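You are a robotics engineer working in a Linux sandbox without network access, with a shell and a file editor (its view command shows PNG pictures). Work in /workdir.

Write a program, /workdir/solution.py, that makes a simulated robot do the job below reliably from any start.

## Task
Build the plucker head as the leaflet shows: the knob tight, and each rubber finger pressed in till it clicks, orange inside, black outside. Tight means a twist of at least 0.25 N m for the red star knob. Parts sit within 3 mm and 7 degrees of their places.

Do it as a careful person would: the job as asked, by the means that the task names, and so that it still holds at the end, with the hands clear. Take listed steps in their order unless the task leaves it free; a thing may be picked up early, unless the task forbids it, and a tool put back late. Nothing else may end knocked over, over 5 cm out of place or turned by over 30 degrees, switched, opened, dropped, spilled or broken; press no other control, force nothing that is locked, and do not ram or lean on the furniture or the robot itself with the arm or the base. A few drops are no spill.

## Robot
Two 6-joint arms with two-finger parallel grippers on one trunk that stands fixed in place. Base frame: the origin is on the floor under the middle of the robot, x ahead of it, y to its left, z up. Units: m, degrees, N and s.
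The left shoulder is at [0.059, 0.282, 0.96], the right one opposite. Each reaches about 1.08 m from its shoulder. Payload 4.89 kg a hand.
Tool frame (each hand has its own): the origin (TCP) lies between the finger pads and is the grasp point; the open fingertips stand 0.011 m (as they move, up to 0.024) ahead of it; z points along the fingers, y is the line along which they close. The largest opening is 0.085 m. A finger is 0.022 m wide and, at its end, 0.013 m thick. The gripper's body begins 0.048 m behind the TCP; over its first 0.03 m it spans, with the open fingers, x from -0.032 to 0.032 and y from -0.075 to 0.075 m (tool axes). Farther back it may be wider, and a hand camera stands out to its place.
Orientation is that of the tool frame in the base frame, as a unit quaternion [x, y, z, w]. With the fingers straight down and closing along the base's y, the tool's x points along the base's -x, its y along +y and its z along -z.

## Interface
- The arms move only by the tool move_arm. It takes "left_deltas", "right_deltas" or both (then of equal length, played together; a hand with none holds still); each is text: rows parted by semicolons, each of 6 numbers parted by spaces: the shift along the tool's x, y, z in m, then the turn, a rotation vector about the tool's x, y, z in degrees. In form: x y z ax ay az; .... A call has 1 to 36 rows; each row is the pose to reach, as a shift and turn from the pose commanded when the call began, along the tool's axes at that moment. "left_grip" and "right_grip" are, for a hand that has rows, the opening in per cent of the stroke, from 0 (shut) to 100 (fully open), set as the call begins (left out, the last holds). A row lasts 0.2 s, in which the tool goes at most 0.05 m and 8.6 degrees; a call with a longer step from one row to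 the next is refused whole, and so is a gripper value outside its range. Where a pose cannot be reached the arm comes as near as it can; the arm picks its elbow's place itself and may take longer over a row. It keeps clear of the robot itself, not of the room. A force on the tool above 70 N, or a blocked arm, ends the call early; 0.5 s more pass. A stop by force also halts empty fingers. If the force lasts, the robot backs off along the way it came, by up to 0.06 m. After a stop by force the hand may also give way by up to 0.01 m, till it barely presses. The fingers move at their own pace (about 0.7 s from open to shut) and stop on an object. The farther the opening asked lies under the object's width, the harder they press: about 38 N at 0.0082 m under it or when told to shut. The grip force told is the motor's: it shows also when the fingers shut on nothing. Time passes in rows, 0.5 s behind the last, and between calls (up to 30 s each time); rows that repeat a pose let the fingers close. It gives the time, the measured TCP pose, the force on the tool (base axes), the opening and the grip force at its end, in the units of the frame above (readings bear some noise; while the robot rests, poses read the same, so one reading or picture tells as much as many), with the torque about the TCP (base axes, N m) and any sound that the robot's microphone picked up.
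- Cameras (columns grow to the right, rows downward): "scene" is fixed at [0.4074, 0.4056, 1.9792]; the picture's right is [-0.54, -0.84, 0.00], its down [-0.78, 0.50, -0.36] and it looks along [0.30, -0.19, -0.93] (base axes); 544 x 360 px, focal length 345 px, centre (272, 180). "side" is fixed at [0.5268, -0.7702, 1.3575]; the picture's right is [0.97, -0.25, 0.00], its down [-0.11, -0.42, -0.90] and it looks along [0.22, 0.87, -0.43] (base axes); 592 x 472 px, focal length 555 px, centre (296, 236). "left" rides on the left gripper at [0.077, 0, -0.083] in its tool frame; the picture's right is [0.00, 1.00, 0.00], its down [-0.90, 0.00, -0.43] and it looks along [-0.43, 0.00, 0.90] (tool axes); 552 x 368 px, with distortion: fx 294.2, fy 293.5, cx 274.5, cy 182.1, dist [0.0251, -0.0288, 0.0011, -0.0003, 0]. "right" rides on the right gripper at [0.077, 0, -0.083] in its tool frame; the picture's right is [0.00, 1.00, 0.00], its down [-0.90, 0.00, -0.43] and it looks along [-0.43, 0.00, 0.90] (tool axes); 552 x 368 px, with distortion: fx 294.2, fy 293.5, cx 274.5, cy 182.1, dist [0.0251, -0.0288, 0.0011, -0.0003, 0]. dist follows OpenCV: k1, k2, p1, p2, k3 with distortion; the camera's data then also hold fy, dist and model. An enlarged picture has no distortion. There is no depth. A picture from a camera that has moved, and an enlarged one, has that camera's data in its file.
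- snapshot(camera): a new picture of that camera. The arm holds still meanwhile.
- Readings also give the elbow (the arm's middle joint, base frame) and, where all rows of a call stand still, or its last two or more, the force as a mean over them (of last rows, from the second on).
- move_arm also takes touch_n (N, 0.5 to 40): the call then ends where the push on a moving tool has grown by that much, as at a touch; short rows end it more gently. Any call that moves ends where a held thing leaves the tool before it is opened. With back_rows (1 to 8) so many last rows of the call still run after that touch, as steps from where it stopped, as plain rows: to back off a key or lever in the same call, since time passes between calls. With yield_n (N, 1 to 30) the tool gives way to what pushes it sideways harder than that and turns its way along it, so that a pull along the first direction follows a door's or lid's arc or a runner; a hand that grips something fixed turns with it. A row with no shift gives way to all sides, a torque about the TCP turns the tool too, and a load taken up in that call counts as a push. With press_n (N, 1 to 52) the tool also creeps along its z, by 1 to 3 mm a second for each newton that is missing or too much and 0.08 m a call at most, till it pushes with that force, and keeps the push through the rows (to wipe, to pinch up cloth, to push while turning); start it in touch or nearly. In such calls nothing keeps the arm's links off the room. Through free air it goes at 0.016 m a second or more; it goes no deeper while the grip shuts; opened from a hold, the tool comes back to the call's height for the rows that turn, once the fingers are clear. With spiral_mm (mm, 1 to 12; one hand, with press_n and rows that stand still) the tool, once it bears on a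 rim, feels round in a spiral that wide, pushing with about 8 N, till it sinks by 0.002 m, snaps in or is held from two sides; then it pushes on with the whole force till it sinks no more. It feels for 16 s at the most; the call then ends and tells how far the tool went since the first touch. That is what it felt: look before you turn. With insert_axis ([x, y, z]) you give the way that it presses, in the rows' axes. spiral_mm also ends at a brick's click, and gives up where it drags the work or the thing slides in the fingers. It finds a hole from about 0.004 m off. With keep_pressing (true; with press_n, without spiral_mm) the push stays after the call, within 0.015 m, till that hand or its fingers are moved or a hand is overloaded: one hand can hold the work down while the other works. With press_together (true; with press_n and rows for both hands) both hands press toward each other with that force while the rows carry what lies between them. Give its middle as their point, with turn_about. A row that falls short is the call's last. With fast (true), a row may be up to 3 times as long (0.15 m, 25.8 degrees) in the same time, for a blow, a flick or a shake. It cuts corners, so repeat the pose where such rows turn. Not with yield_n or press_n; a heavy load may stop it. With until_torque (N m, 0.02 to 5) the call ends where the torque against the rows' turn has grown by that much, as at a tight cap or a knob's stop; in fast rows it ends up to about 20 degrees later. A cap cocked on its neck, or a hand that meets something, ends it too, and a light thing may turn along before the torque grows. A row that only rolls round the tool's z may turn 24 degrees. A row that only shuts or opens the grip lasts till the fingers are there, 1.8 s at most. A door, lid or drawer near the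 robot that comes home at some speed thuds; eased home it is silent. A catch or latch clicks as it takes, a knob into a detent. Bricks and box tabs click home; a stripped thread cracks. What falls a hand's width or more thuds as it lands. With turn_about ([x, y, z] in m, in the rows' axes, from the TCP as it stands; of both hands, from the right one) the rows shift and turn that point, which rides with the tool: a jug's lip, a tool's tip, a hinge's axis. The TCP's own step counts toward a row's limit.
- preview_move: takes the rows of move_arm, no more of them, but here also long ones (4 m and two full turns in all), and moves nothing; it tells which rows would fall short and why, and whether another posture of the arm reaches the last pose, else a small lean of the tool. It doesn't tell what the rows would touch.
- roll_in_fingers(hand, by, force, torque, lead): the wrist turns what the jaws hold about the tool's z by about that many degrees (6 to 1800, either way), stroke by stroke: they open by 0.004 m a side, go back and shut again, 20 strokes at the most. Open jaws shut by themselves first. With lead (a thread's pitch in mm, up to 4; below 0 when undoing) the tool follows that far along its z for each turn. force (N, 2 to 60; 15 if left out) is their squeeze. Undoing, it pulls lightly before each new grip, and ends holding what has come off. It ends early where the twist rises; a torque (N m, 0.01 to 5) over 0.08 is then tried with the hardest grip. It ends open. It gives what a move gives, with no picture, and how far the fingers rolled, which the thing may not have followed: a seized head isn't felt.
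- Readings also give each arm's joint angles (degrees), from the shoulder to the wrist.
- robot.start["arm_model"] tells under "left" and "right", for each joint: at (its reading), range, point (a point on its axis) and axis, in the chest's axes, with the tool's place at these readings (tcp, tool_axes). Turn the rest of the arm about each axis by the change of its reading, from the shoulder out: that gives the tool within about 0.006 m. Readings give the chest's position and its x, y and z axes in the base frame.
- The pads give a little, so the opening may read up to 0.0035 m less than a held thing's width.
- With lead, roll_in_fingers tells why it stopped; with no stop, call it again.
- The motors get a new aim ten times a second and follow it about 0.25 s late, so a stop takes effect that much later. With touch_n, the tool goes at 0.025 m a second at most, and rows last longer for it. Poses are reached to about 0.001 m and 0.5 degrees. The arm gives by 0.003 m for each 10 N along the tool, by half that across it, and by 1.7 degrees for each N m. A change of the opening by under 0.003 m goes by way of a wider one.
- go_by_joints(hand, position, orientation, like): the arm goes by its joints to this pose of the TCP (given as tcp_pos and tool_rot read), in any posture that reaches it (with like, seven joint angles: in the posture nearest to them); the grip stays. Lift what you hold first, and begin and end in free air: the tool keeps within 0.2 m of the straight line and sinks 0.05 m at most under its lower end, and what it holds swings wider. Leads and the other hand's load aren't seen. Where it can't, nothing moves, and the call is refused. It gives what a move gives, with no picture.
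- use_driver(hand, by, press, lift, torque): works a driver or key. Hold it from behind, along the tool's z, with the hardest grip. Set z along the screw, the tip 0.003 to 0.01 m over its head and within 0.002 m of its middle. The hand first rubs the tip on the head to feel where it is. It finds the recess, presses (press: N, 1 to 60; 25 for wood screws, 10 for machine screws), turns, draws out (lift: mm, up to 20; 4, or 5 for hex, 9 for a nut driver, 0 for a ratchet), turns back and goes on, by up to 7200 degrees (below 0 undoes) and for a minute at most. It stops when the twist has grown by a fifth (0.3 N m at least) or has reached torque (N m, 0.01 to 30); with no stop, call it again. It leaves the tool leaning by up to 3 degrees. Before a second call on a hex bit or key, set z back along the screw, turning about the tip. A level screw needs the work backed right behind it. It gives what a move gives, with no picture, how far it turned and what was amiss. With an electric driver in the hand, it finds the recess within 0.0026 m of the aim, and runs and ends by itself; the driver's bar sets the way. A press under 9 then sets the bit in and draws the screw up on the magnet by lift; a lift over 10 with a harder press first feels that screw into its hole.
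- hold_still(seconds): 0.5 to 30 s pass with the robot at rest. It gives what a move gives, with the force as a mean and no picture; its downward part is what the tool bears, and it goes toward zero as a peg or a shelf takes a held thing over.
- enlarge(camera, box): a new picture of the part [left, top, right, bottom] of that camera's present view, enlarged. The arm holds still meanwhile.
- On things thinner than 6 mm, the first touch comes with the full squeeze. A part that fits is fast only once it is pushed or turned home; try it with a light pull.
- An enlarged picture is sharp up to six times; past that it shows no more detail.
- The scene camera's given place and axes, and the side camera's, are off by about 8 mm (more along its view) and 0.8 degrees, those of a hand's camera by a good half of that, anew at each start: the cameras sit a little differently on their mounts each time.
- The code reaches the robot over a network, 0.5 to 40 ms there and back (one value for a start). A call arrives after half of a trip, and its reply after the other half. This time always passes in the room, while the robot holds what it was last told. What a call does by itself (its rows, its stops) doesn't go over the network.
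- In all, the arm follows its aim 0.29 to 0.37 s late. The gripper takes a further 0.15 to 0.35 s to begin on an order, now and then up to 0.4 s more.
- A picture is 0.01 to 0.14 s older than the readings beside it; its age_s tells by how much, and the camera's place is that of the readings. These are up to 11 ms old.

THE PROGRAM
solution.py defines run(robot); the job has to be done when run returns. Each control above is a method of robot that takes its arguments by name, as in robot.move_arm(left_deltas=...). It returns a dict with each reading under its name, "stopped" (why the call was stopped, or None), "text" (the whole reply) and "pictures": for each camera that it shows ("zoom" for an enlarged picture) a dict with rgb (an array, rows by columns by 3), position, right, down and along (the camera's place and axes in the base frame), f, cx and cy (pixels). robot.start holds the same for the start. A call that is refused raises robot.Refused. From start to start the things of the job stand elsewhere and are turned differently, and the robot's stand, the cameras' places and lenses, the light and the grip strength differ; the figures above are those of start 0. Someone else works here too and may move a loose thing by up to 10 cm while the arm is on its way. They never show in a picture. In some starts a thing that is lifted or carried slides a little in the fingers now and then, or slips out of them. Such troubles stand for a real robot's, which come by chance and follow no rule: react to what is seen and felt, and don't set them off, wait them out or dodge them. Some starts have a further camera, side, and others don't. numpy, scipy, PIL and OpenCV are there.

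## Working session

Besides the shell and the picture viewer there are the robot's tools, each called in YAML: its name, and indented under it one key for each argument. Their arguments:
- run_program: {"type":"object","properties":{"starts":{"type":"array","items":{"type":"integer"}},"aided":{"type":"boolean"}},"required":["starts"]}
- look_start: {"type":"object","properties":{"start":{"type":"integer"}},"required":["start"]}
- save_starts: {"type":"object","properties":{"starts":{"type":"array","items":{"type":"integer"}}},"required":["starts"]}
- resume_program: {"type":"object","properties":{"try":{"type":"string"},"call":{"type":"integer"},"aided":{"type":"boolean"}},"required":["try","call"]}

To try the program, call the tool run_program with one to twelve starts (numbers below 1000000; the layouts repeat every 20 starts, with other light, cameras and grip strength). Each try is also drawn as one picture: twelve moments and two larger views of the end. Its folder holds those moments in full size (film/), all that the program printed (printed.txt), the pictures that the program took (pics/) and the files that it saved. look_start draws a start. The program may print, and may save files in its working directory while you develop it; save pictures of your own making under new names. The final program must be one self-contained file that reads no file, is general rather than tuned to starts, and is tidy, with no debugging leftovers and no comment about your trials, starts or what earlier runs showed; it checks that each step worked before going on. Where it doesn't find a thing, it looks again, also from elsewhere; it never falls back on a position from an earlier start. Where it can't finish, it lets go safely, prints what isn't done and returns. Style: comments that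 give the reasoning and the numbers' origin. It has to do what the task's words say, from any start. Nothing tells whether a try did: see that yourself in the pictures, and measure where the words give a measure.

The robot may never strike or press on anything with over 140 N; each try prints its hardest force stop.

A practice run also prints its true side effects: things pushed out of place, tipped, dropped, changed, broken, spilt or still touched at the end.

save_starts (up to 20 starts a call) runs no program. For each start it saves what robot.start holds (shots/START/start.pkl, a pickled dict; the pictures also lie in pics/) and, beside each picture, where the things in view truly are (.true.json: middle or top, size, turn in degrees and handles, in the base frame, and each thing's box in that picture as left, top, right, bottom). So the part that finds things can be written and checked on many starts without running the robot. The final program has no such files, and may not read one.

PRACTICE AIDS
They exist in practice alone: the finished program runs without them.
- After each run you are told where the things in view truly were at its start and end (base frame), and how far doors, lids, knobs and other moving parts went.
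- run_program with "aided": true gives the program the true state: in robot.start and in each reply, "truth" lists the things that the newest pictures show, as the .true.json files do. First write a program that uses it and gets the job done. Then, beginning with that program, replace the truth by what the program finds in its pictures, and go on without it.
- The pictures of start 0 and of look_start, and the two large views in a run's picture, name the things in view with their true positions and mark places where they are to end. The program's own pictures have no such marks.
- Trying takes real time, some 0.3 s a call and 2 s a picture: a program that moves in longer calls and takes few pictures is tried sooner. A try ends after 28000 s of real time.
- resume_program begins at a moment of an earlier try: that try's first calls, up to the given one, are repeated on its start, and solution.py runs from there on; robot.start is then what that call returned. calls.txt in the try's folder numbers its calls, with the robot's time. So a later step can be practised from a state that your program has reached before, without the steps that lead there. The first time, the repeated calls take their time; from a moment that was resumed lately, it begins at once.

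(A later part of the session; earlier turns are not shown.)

View /workdir/pics/scenes0.png

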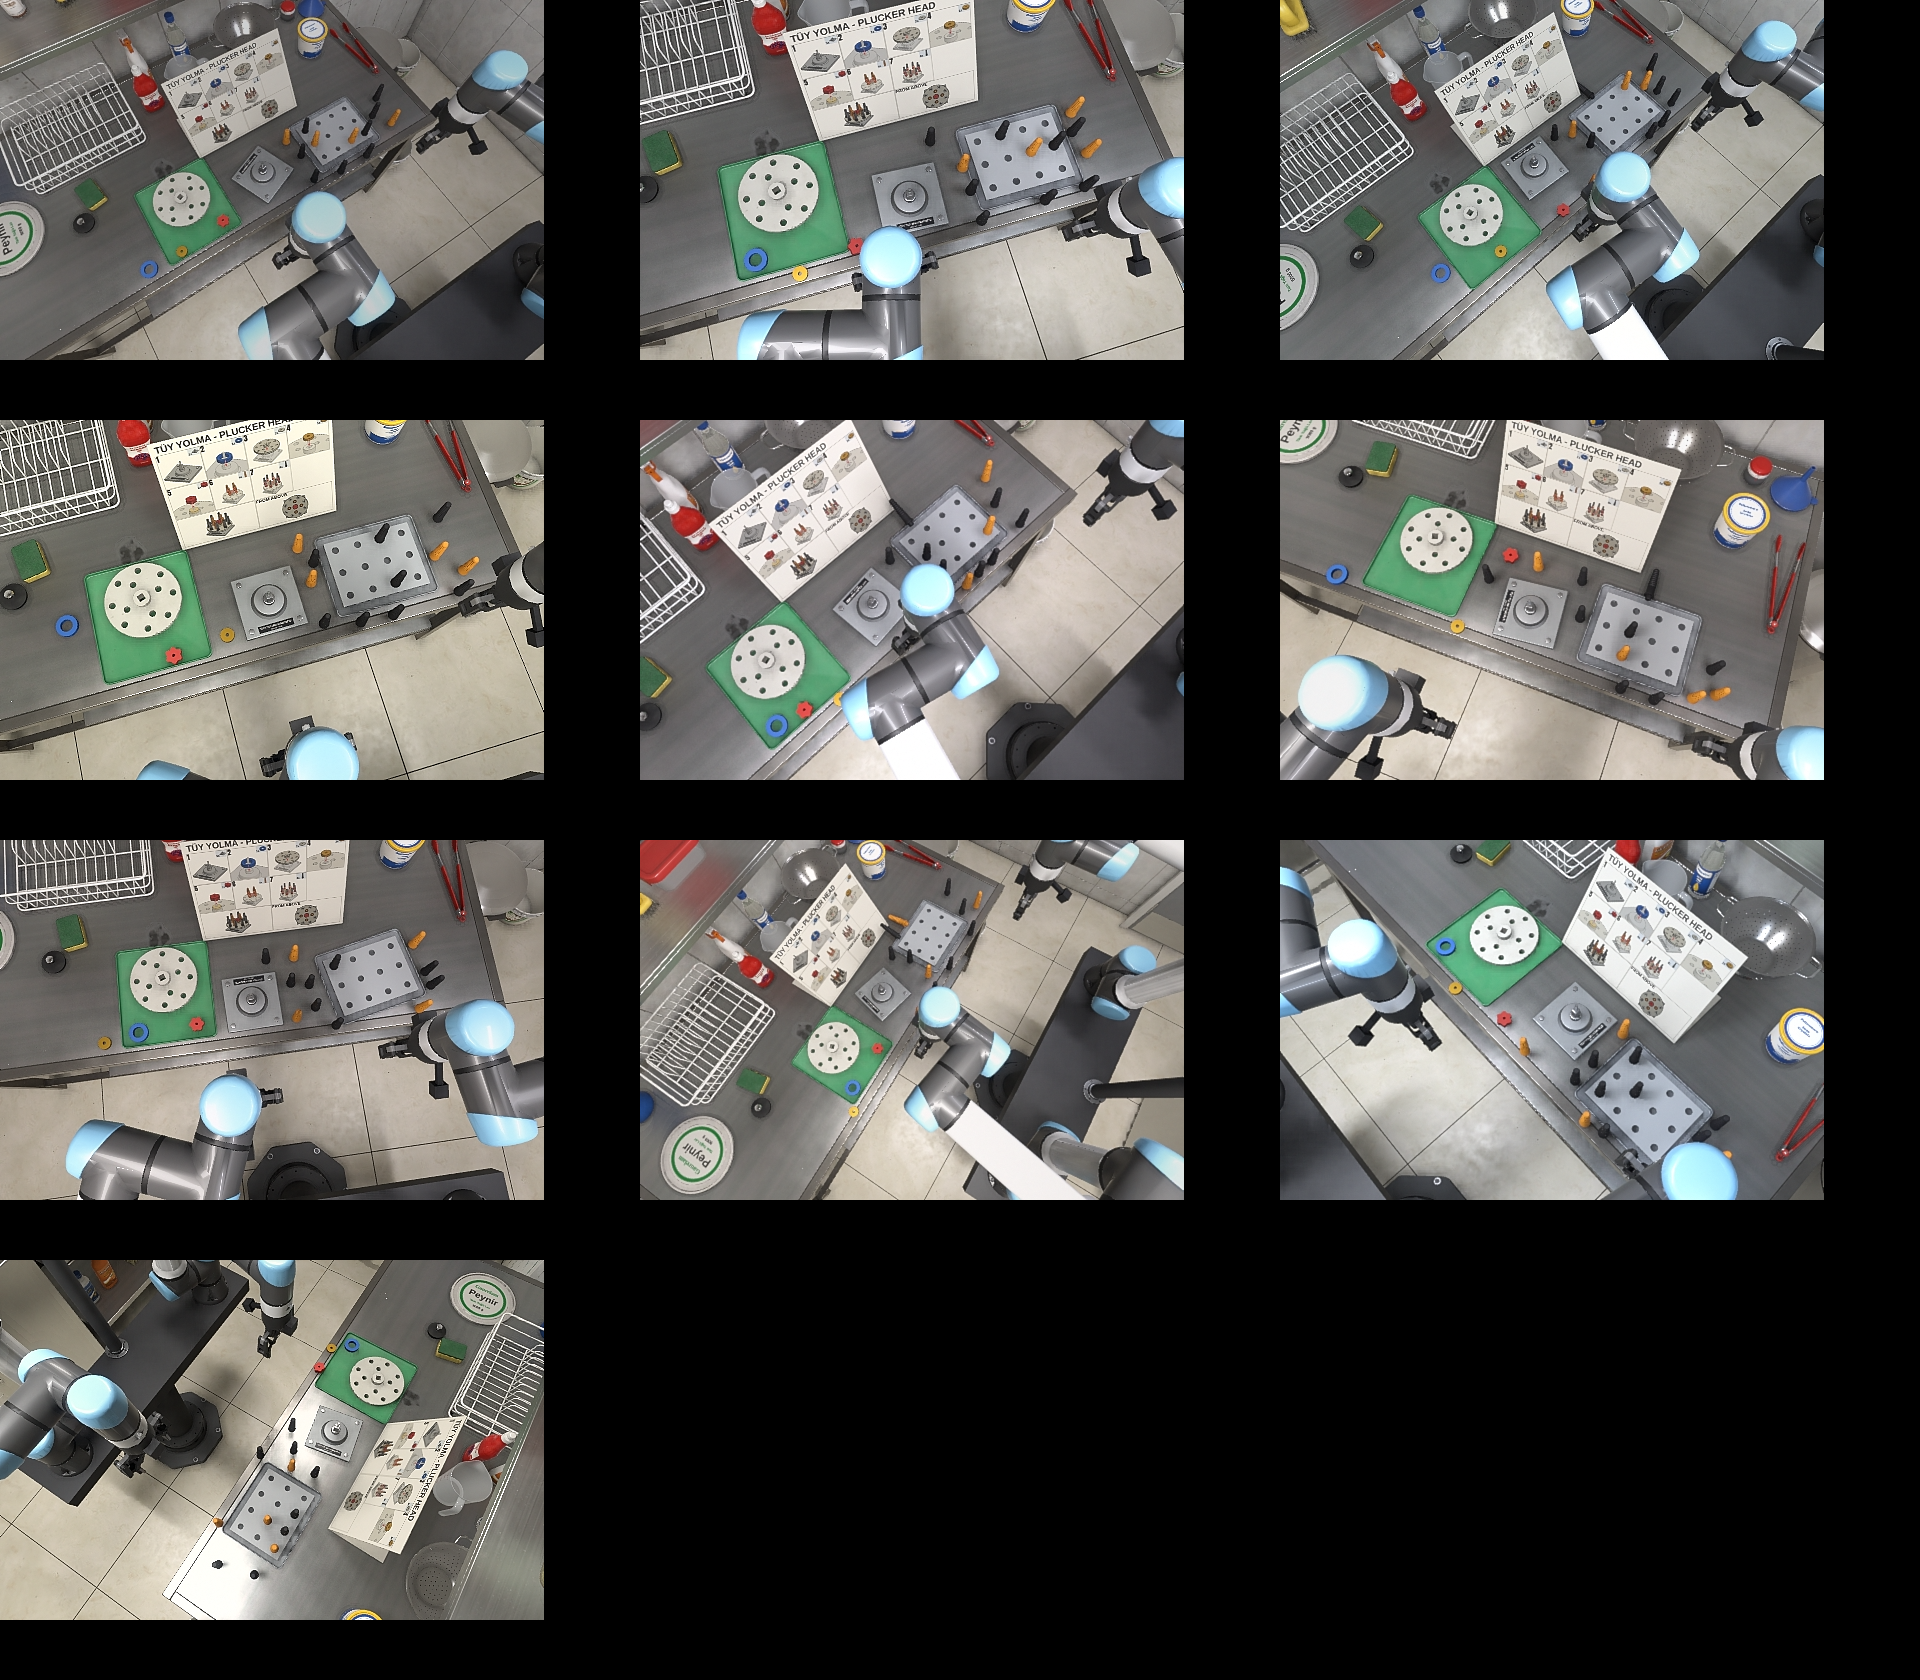

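look_start:
  start: 4

```text
time_s: 0.0
left_tcp_pos: [0.5745, 0.165, 1.1421]
left_tool_rot: [0.0, 1.0, 0.0, 0.0]
left_wrist_force: [-0.8, -0.4, -0.6]
left_torque: [0.03, 0.0, 0.03]
left_opening: 0.085
left_grip_force: 0.1
left_joint angles: [12.9, 9.0, 0.0, 80.4, 89.4, 90.0, 12.9]
left_elbow: [0.1218, 0.3982, 1.3805]
right_tcp_pos: [0.5004, -0.2528, 1.2319]
right_tool_rot: [0.0, 1.0, 0.0, 0.0]
right_wrist_force: [-0.5, 0.1, -0.7]
right_torque: [0.02, 0.02, 0.01]
right_opening: 0.0853
right_grip_force: 0.0
right_joint angles: [4.3, -4.0, 0.0, 80.8, 76.8, 90.0, 4.3]
right_elbow: [0.0354, -0.4162, 1.3873]
chest position: [-0.0001, -0.0001, 0.9601]
chest axes: [[1.0, 0.0, 0.0], [0.0, 1.0, 0.0], [0.0, 0.0, 1.0]]
pictures: runs/002_start4/pics/000_scene.png, runs/002_start4/pics/000_right.png, runs/002_start4/pics/000_left.png, runs/002_start4/pics/000_side.png
```

```bash
cd /workdir; cat > solution.py <<'EOF'
import numpy as np
def run(robot):
    print([ (t['name'],t['centre']) for t in robot.start.get('truth',[])])
    r=robot.enlarge(camera='scene', box=[140,0,350,140])
    print(r['text']); print({k:v for k,v in r['pictures']['zoom'].items() if k!='rgb'}, r['pictures']['zoom']['rgb'].shape)
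    robot.enlarge(camera='scene', box=[150,25,250,90])
    robot.enlarge(camera='scene', box=[235,10,335,75])
    robot.enlarge(camera='scene', box=[160,65,260,130])
    robot.enlarge(camera='scene', box=[240,55,340,120])
    robot.enlarge(camera='scene', box=[85,145,195,235])
    robot.enlarge(camera='scene', box=[220,155,320,235])
    robot.enlarge(camera='scene', box=[300,80,470,230])
EOF
```

```text
(no output)
```

run_program:
  starts: [1]
  aided: true

```text
start 1: the program ran to its end; ended at 0 s after 8 calls; force stops 0; side effects: none; picture: runs/003_start1/film.png
truly, at the start (base frame, m): plucker hub middle [0.73, 0.073, 0.891], turned -93.0 degrees; blue seal ring middle [0.687, 0.46, 0.85], turned -90.0 degrees; white finger plate middle [0.832, 0.375, 0.859], turned -70.0 degrees; brass washer middle [0.628, 0.368, 0.844], turned -127.0 degrees; red star knob middle [0.653, 0.226, 0.853], turned -38.0 degrees; black rubber finger middle [0.858, -0.017, 0.888], turned 137.0 degrees; black rubber finger middle [0.637, -0.243, 0.888], turned -113.0 degrees; black rubber finger middle [0.642, -0.347, 0.888], turned -161.0 degrees; black rubber finger middle [0.785, -0.369, 0.888], turned -24.0 degrees; black rubber finger middle [0.762, -0.31, 0.894], turned -90.0 degrees; black rubber finger middle [0.632, -0.079, 0.888], turned 79.0 degrees; black rubber finger middle [0.824, -0.19, 0.894], turned -90.0 degrees; black rubber finger middle [0.709, -0.076, 0.888], turned 6.0 degrees; orange rubber finger middle [0.835, -0.386, 0.888], turned -86.0 degrees; orange rubber finger middle [0.772, -0.075, 0.888], turned -137.0 degrees; orange rubber finger middle [0.762, -0.25, 0.894], turned -90.0 degrees
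truly, at the end (base frame, m): plucker hub middle [0.73, 0.073, 0.891], turned -93.0 degrees; blue seal ring middle [0.687, 0.46, 0.85], turned -90.0 degrees; white finger plate middle [0.832, 0.375, 0.859], turned -70.0 degrees; brass washer middle [0.628, 0.368, 0.844], turned -127.0 degrees; red star knob middle [0.653, 0.226, 0.853], turned -38.0 degrees; black rubber finger middle [0.858, -0.017, 0.888], turned 137.0 degrees; black rubber finger middle [0.637, -0.243, 0.888], turned -113.0 degrees; black rubber finger middle [0.642, -0.347, 0.888], turned -161.0 degrees; black rubber finger middle [0.785, -0.369, 0.888], turned -24.0 degrees; black rubber finger middle [0.762, -0.31, 0.894], turned -90.0 degrees; black rubber finger middle [0.632, -0.079, 0.888], turned 79.0 degrees; black rubber finger middle [0.824, -0.19, 0.894], turned -90.0 degrees; black rubber finger middle [0.709, -0.076, 0.888], turned 6.0 degrees; orange rubber finger middle [0.835, -0.386, 0.888], turned -86.0 degrees; orange rubber finger middle [0.772, -0.075, 0.888], turned -137.0 degrees; orange rubber finger middle [0.762, -0.25, 0.894], turned -90.0 degrees
[('plucker hub', [0.73, 0.073, 0.891]), ('blue seal ring', [0.687, 0.46, 0.85]), ('white finger plate', [0.832, 0.375, 0.859]), ('brass washer', [0.628, 0.368, 0.844]), ('red star knob', [0.653, 0.226, 0.853]), ('black rubber finger', [0.858, -0.017, 0.888]), ('black rubber finger', [0.637, -0.243, 0.888]), ('black rubber finger', [0.642, -0.347, 0.888]), ('black rubber finger', [0.785, -0.369, 0.888]), ('black rubber finger', [0.762, -0.31, 0.894]), ('black rubber finger', [0.632, -0.079, 0.888]), ('black rubber finger', [0.824, -0.19, 0.894]), ('black rubber finger', [0.709, -0.076, 0.888]), ('orange rubber finger', [0.835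, -0.386, 0.888]), ('orange rubber finger', [0.772, -0.075, 0.888]), ('orange rubber finger', [0.762, -0.25, 0.894])]
2.57 times; it has an f, cx and cy of its own
{'position': array([0.4606, 0.1463, 2.0185]), 'right': array([-0.2797, -0.9601,  0.    ]), 'down': array([-0.9239,  0.2691, -0.2719]), 'along': array([ 0.2611, -0.076 , -0.9623]), 'f': 1271.7, 'cx': 341.4, 'cy': 462.9, 'age_s': 0.093} (360, 544, 3)
```

```bash
cd /workdir; ls runs/003_start1 runs/003_start1/*/; cat runs/003_start1/calls.txt; cat > mont.py <<'EOF'
import sys
from PIL import Image, ImageDraw
def mont(files,out,cols=3,scale=1.0):
    ims=[Image.open(f).convert('RGB') for f in files]
    w=max(i.width for i in ims);h=max(i.height for i in ims)
    w=int(w*scale);h=int(h*scale)
    W=Image.new('RGB',(cols*w,((len(ims)+cols-1)//cols)*h))
    for k,(im,f) in enumerate(zip(ims,files)):
        im=im.resize((int(im.width*scale),int(im.height*scale)),Image.LANCZOS)
        ImageDraw.Draw(im).text((2,2),f.split('/')[-1],fill=(255,0,255))
        W.paste(im,((k%cols)*w,(k//cols)*h))
    W.save(out)
if __name__=='__main__':
    mont(sys.argv[4:],sys.argv[1],int(sys.argv[2]),float(sys.argv[3]))
EOF
python3 mont.py pics/m.png 3 1 runs/003_start1/pics/*zoom*.png
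```

```text
runs/003_start1:
calls.txt
film
film.png
pics
printed.txt
solution.py

runs/003_start1/film/:
00_0s.png
01_0s.png
02_0s.png
03_0s.png
04_0s.png
05_0s.png
06_0s.png
07_0s.png
08_0s.png
09_0s.png
10_0s.png
11_0s.png

runs/003_start1/pics/:
000_left.json
000_left.png
000_right.json
000_right.png
000_scene.json
000_scene.png
000_side.json
000_side.png
001_zoom.json
001_zoom.png
002_zoom.json
002_zoom.png
003_zoom.json
003_zoom.png
004_zoom.json
004_zoom.png
005_zoom.json
005_zoom.png
006_zoom.json
006_zoom.png
007_zoom.json
007_zoom.png
008_zoom.json
008_zoom.png
1 0.1 s enlarge
2 0.1 s enlarge
3 0.1 s enlarge
4 0.1 s enlarge
5 0.2 s enlarge
6 0.2 s enlarge
7 0.2 s enlarge
8 0.2 s enlarge
```

View /workdir/pics/m.png

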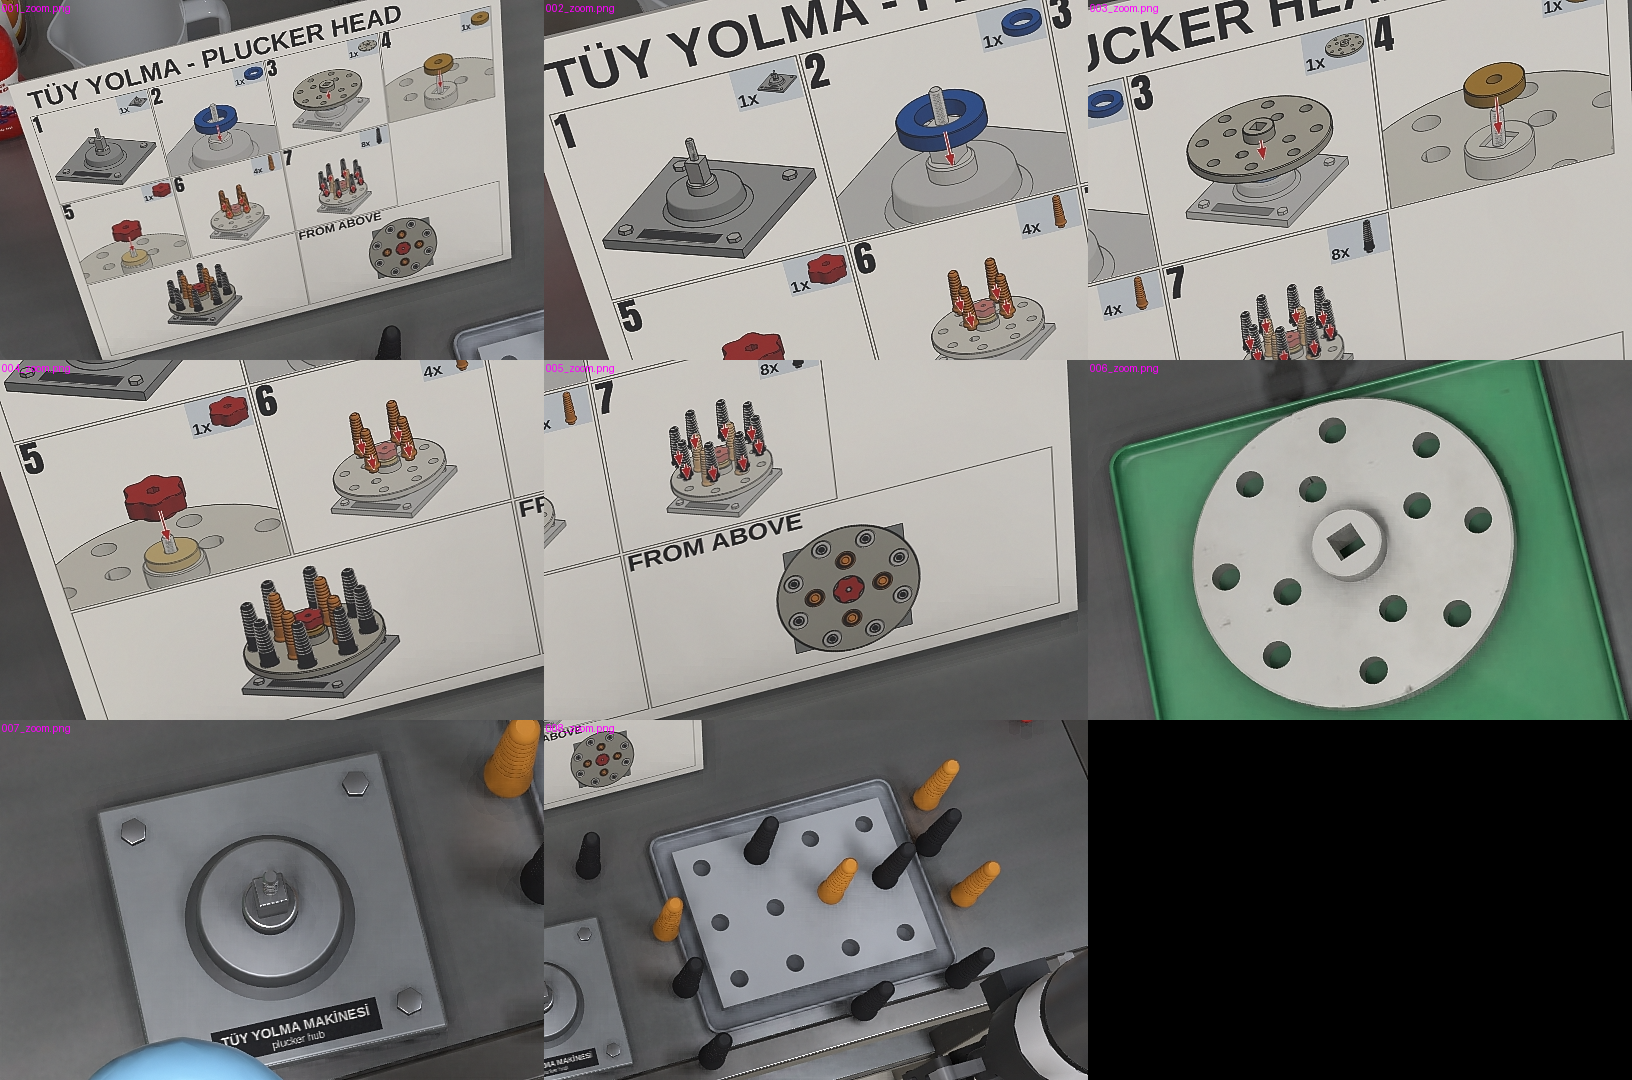

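```bash
mkdir -p /workdir/dev; cd /workdir/dev; cat > base0.py <<'EOF'
import numpy as np, time, pickle
from scipy.spatial.transform import Rotation as Rot

def down(yaw=0.0, pitch=0.0, roll=0.0):
    """fingers down; yaw about the vertical; pitch>0 points the fingers ahead (away from the camera side)"""
    R0=np.diag([-1.0,1.0,-1.0])
    return Rot.from_euler('z',yaw,degrees=True).as_matrix()@Rot.from_euler('y',-pitch,degrees=True).as_matrix()@Rot.from_euler('x',roll,degrees=True).as_matrix()@R0

class Arm:
    def __init__(s,robot,side,st):
        s.robot=robot;s.side=side;s.st=st
    @property
    def p(s): return np.array(s.st['r'][s.side+'_tcp_pos'],float)
    @property
    def R(s): return Rot.from_quat(s.st['r'][s.side+'_tool_rot']).as_matrix()
    def rows(s,p,R,step=0.045,turn=8.0):
        R0=s.R;d=R0.T@(np.array(p)-s.p);w=Rot.from_matrix(R0.T@R).as_rotvec(degrees=True)
        n=max(1,int(np.ceil(max(np.linalg.norm(d)/step,np.linalg.norm(w)/turn))))
        return [np.r_[d,w]*(k+1)/n for k in range(n)]
    def call(s,rows,grip=None,**kw):
        kw[s.side+'_deltas']='; '.join(' '.join('%.5f'%v for v in r) for r in rows)
        if grip is not None: kw[s.side+'_grip']=grip
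        r=s.robot.move_arm(**kw); s.st['r']=r
        if r['stopped']: print('stopped',r['stopped'])
        return r
    def go(s,p,R=None,grip=None,step=0.045,turn=8.0,hold=0,**kw):
        R=s.R if R is None else R
        while True:
            rows=s.rows(p,R,step,turn)
            if len(rows)+hold<=36: return s.call(rows+[rows[-1]]*hold,grip,**kw)
            r=s.call(rows[:30],grip,**kw)
            if r['stopped']: return r
    def look(s):
        return s.robot.snapshot(camera=s.side)
def aim(target,dist,R):
    """TCP such that the hand camera looks at target from dist"""
    along=R@np.array([-0.43,0,0.903]); return np.array(target)-along*dist-R@np.array([0.077,0,-0.083])
def things(robot):
    return robot.start['truth']
def find(robot,name):
    return [t for t in robot.start['truth'] if name in t['name']]
EOF
cat > ex1.py <<'EOF'
def run(robot):
    st={'r':robot.start};L=Arm(robot,'left',st);Rr=Arm(robot,'right',st)
    t=time.time()
    r=L.go(L.p+[0,0,0.03]); print(r['text'],list(r.get('pictures',{})),time.time()-t); print([k for k in r])
    t=time.time();r=L.look(); print(r['text'],list(r.get('pictures',{})),time.time()-t); print([k for k in r])
    hub=np.array(find(robot,'hub')[0]['centre'])
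    for pitch,d in ((-25.5,0.22),(20,0.22),(50,0.22)):
        R=down(0,pitch)
        r=L.go(aim(hub+[0,0,0.02],d,R),R,hold=2); print(r['left_tcp_pos'],aim(hub+[0,0,0.02],d,R),r['left_tool_rot'],Rot.from_matrix(R).as_quat())
        L.look()
        robot.enlarge(camera='left',box=[184,122,368,245])
    L.go([0.6,0.2,1.1],down())
    for n in ('knob','washer','ring','plate'):
        c=np.array(find(robot,n)[0]['centre'])
        for pitch,d in ((-25.5,0.22),(20,0.22)):
            R=down(0,pitch)
            r=L.go(aim(c,d,R),R,hold=2)
            if n=='plate': L.look()
            robot.enlarge(camera='left',box=[214,142,337,224] if n!='plate' else [184,122,368,245])
    L.go([0.55,0.3,1.15],down())
    for c in ([0.642,-0.347,0.888],[0.762,-0.25,0.894]):
        R=down(0,50 if c[0]<0.7 else 20)
        Rr.go(aim(c,0.24,R),R,hold=2)
        Rr.look()
        robot.enlarge(camera='right',box=[164,102,388,265])
EOF
cat base0.py ex1.py > ../solution.py
```

```text
(no output)
```

run_program:
  starts: [1]
  aided: true

```text
start 1: the program ran to its end; ended at 34 s after 37 calls; force stops 0; side effects: none; picture: runs/004_start1/film.png
truly, at the start (base frame, m): plucker hub middle [0.73, 0.073, 0.891], turned -93.0 degrees; blue seal ring middle [0.687, 0.46, 0.85], turned -90.0 degrees; white finger plate middle [0.832, 0.375, 0.859], turned -70.0 degrees; brass washer middle [0.628, 0.368, 0.844], turned -127.0 degrees; red star knob middle [0.653, 0.226, 0.853], turned -38.0 degrees; black rubber finger middle [0.858, -0.017, 0.888], turned 137.0 degrees; black rubber finger middle [0.637, -0.243, 0.888], turned -113.0 degrees; black rubber finger middle [0.642, -0.347, 0.888], turned -161.0 degrees; black rubber finger middle [0.785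, -0.369, 0.888], turned -24.0 degrees; black rubber finger middle [0.762, -0.31, 0.894], turned -90.0 degrees; black rubber finger middle [0.632, -0.079, 0.888], turned 79.0 degrees; black rubber finger middle [0.824, -0.19, 0.894], turned -90.0 degrees; black rubber finger middle [0.709, -0.076, 0.888], turned 6.0 degrees; orange rubber finger middle [0.835, -0.386, 0.888], turned -86.0 degrees; orange rubber finger middle [0.772, -0.075, 0.888], turned -137.0 degrees; orange rubber finger middle [0.762, -0.25, 0.894], turned -90.0 degrees
truly, at the end (base frame, m): plucker hub middle [0.73, 0.073, 0.891], turned -93.0 degrees; blue seal ring middle [0.687, 0.46, 0.85], turned -90.0 degrees; white finger plate middle [0.832, 0.375, 0.859], turned -70.0 degrees; brass washer middle [0.628, 0.368, 0.844], turned -127.0 degrees; red star knob middle [0.653, 0.226, 0.853], turned -38.0 degrees; black rubber finger middle [0.858, -0.017, 0.888], turned 137.0 degrees; black rubber finger middle [0.637, -0.243, 0.888], turned -113.0 degrees; black rubber finger middle [0.642, -0.347, 0.888], turned -161.0 degrees; black rubber finger middle [0.785, -0.369, 0.888], turned -24.0 degrees; black rubber finger middle [0.762, -0.31, 0.894], turned -90.0 degrees; black rubber finger middle [0.632, -0.079, 0.888], turned 79.0 degrees; black rubber finger middle [0.824, -0.19, 0.894], turned -90.0 degrees; black rubber finger middle [0.709, -0.076, 0.888], turned 6.0 degrees; orange rubber finger middle [0.835, -0.386, 0.888], turned -86.0 degrees; orange rubber finger middle [0.772, -0.075, 0.888], turned -137.0 degrees; orange rubber finger middle [0.762, -0.25, 0.894], turned -90.0 degrees
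time_s: 1.5
left_tcp_pos: [0.5387, 0.1539, 1.1603]
left_tool_rot: [0.0, 1.0, 0.0, 0.0]
left_wrist_force: [-0.4, 0.3, -0.5]
left_torque: [0.01, 0.02, 0.02]
left_opening: 0.085
left_grip_force: 0.1
left_joint angles: [14.9, 5.3, 0.0, 81.9, 87.2, 90.0, 14.9]
left_elbow: [0.0981, 0.4027, 1.3851]
right_tcp_pos: [0.5199, -0.2091, 1.1575]
right_tool_rot: [0.0, 1.0, 0.0, 0.0]
right_wrist_force: [0.4, 0.1, -0.7]
right_torque: [-0.01, -0.05, -0.02]
right_opening: 0.0852
right_grip_force: 0.0
right_joint angles: [9.3, -0.5, 0.0, 88.4, 87.9, 90.0, 9.3]
right_elbow: [0.0558, -0.4141, 1.3855]
left joints allow a turn about the tool's z of: [190.0, -160.0]
chest position: [0.0001, 0.0001, 0.9601]
chest axes: [[1.0, 0.0, 0.0], [0.0, 1.0, 0.0], [0.0, 0.0, 1.0]] [] 0.5119450092315674
['stopped', 'text', 'time_s', 'left_tcp_pos', 'left_tool_rot', 'left_wrist_force', 'left_torque', 'left_opening', 'left_grip_force', 'left_joint angles', 'left_elbow', 'right_tcp_pos', 'right_tool_rot', 'right_wrist_force', 'right_torque', 'right_opening', 'right_grip_force', 'right_joint angles', 'right_elbow', "left joints allow a turn about the tool's z of", 'chest position', 'chest axes', 'truth', 'pictures']
taken ['left'] 0.4891362190246582
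['stopped', 'text', 'taken', 'truth', 'pictures']
[0.7442, 0.0806, 1.0351] [0.76390741 0.073      1.02297001] [0.001, 0.98, -0.001, -0.197] [ 0.          0.97534232  0.         -0.22069744]
[0.6712, 0.0721, 1.0143] [0.67390336 0.073      1.01366529] [0.001, 0.985, 0.0, 0.174] [0.         0.98480775 0.         0.17364818]
[0.6312, 0.0721, 0.9734] [0.63008624 0.073      0.97186243] [-0.002, 0.907, 0.002, 0.421] [0.         0.90630779 0.         0.42261826]
```

```bash
cd /workdir; ls runs/*/pics | tail -70 | tr '\n' ' '
```

```text
000_side.json 000_side.png 001_zoom.json 001_zoom.png 002_zoom.json 002_zoom.png 003_zoom.json 003_zoom.png 004_zoom.json 004_zoom.png 005_zoom.json 005_zoom.png 006_zoom.json 006_zoom.png 007_zoom.json 007_zoom.png 008_zoom.json 008_zoom.png  runs/004_start1/pics: 000_left.json 000_left.png 000_right.json 000_right.png 000_scene.json 000_scene.png 000_side.json 000_side.png 002_left.json 002_left.png 004_left.json 004_left.png 005_zoom.json 005_zoom.png 008_left.json 008_left.png 009_zoom.json 009_zoom.png 011_left.json 011_left.png 012_zoom.json 012_zoom.png 016_zoom.json 016_zoom.png 018_zoom.json 018_zoom.png 020_zoom.json 020_zoom.png 023_zoom.json 023_zoom.png 025_zoom.json 025_zoom.png 027_zoom.json 027_zoom.png 030_left.json 030_left.png 031_zoom.json 031_zoom.png 033_left.json 033_left.png 034_zoom.json 034_zoom.png 038_right.json 038_right.png 039_zoom.json 039_zoom.png 041_right.json 041_right.png 042_zoom.json 042_zoom.png 
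```

```bash
cd /workdir; cat runs/004_start1/calls.txt | head -12; python3 mont.py pics/m.png 3 1 $(ls runs/004_start1/pics/*.png | grep -v 000_ | tail -n +2 | head -12);  python3 mont.py pics/m2.png 3 1 $(ls runs/004_start1/pics/*.png | grep -v 000_ | tail -n +14); cat runs/004_start1/pics/005_zoom.json runs/004_start1/pics/004_left.json
```

```text
1 1.5 s move_arm
2 1.5 s snapshot
3 3.7 s move_arm
4 3.7 s snapshot
5 3.7 s enlarge
6 6.0 s move_arm
7 6.0 s snapshot
8 6.1 s enlarge
9 7.9 s move_arm
10 7.9 s snapshot
11 7.9 s enlarge
12 9.9 s move_arm
{"position": [0.7048, 0.0804, 1.1411], "right": [0.0026, 1.0, -0.002], "down": [0.9988, -0.0024, 0.0495], "along": [0.0495, -0.0022, -0.9987], "f": 884.6, "cx": 271.3, "cy": 181.9, "age_s": 0.045}{"position": [0.7047, 0.0804, 1.1412], "right": [0.0026, 1.0, -0.002], "down": [0.9987, -0.0024, 0.0497], "along": [0.0497, -0.0022, -0.9987], "f": 294.2, "cx": 274.5, "cy": 182.1, "fy": 293.5, "dist": [0.0251, -0.0288, 0.0011, -0.0003, 0], "model": "radial", "age_s": 0.025}
```

View /workdir/pics/m.png

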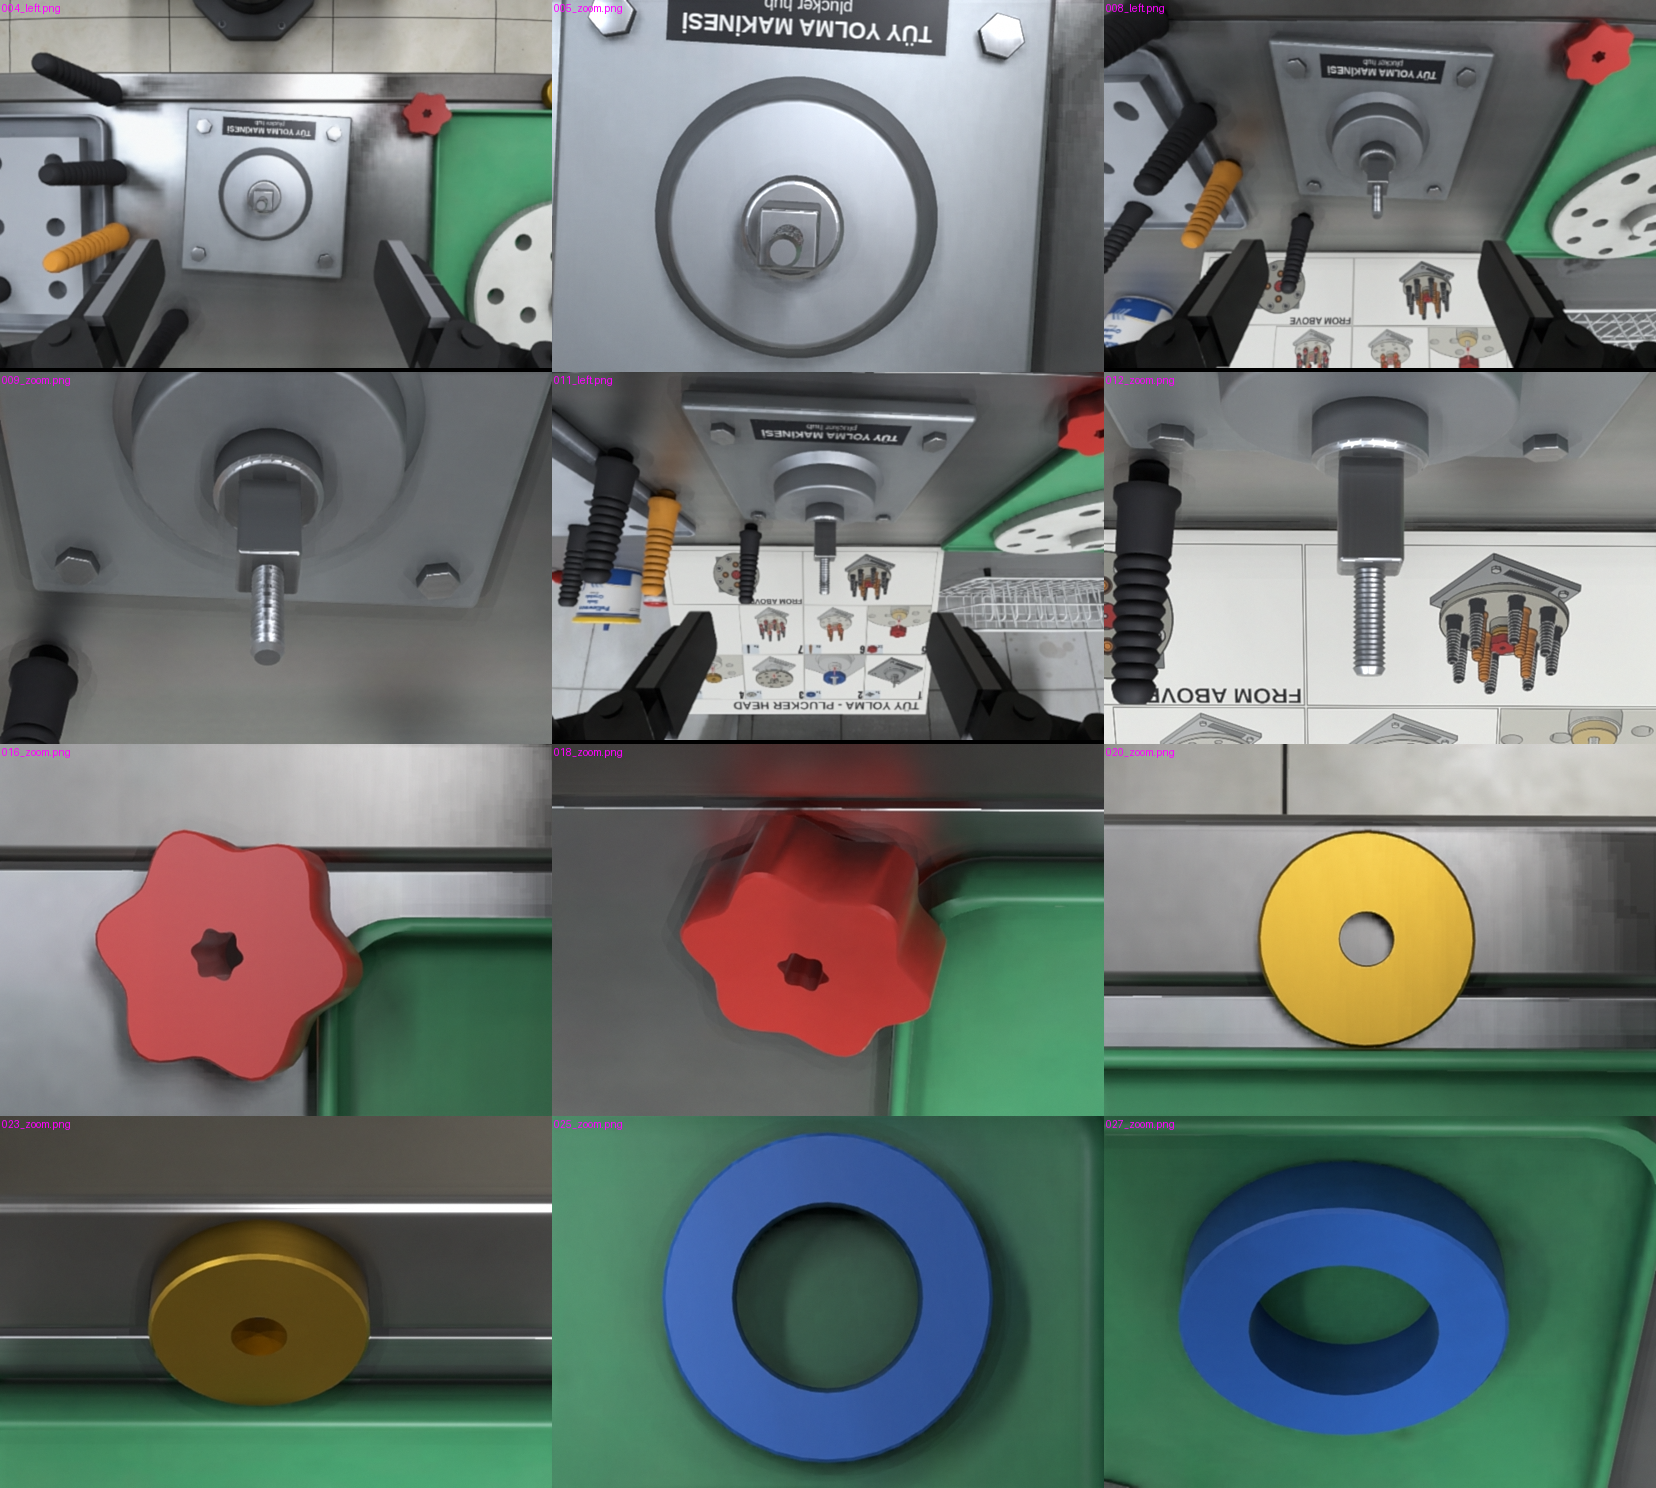

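View /workdir/pics/m2.png

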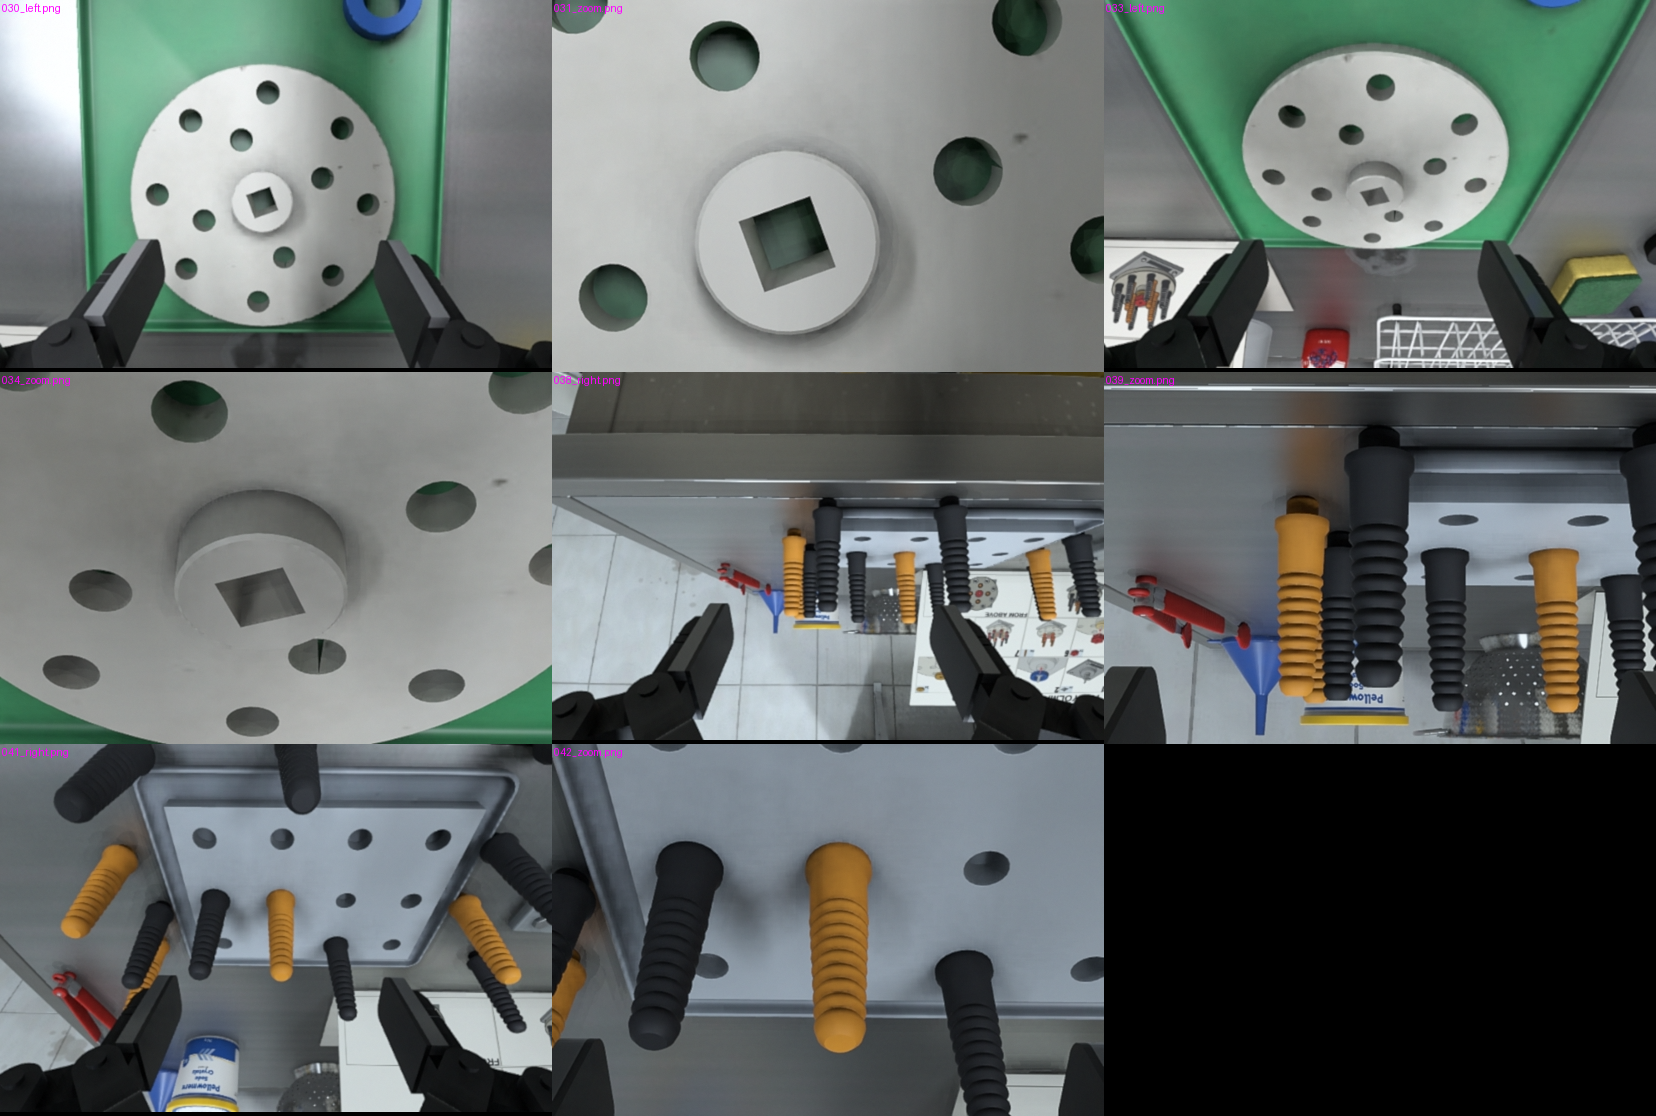

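```bash
cd /workdir/dev; cat >> base0.py <<'EOF'

def reach(side,p,R):
    """distance shoulder -> first wrist joint (0.817 when stretched), wrist roll"""
    s=1 if side=='left' else -1
    a=R[:,2];W=np.array(p)-0.242*a-np.array([0.06,0.42*s,0.96])
    D=np.hypot(W[0],W[1]);az=np.arctan2(W[1],W[0])+s*np.arcsin(0.134/D)
    e=np.array([np.cos(az),np.sin(az),0]);n=np.array([-e[1],e[0],0])
    u=np.cross(a,n);u/=np.linalg.norm(u)
    c=W-0.1*u
    roll=np.degrees(np.arctan2(np.cross(-u,R[:,0])@a,-u@R[:,0]))
    return np.hypot(c@e,c[2]),roll
EOF
cat > ex2.py <<'EOF'
def run(robot):
    st={'r':robot.start};L=Arm(robot,'left',st);Rr=Arm(robot,'right',st)
    c=np.array(find(robot,'plate')[0]['centre'])
    for yaw,pitch,d in ((0,0,0.25),(80,-10,0.25),(-80,-10,0.25),(0,30,0.25),(0,-20,0.32),(50,20,0.22),(-50,20,0.3)):
        R=down(yaw,pitch);p=aim(c,d,R)
        print(reach('left',p,R))
        r=L.go(p,R,hold=2);print(np.round(L.p-p,4),r['left_joint angles'])
        L.look()
        robot.enlarge(camera='left',box=[92,61,460,306])
    robot.enlarge(camera='left',box=[0,0,552,368])
    robot.enlarge(camera='left',box=[150,80,242,141])
    robot.enlarge(camera='left',box=[280,180,372,241])
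    hub=np.array(find(robot,'hub')[0]['centre'])
    L.go([0.65,0.2,1.1],down())
    for yaw,pitch,d in ((0,-20,0.25),(-45,10,0.25),(-80,30,0.25),(0,40,0.25),(45,10,0.25)):
        R=down(yaw,pitch);p=aim(hub,d,R)
        print(reach('left',p,R))
        r=L.go(p,R,hold=2);print(np.round(L.p-p,4),r['left_joint angles'])
        robot.enlarge(camera='left',box=[138,92,414,276])
    for yaw,pitch,d in ((0,55,0.22),):
        R=down(yaw,pitch);p=aim([0.632,-0.079,0.888],d,R)
        L.go([0.5,0,1.1],R)
        r=L.go(p,R,hold=2);print(np.round(L.p-p,4),r['left_joint angles'])
        robot.enlarge(camera='left',box=[160,105,394,261])
        robot.enlarge(camera='left',box=[230,115,322,176])
    L.go([0.45,0.2,1.15],down())
    for g in (100,60,40,20,0):
        r=L.go(L.p,grip=g,hold=6);print(r['left_opening'],r['left_grip_force']);L.look()
EOF
cat base0.py ex2.py > ../solution.py
```

```text
(no output)
```

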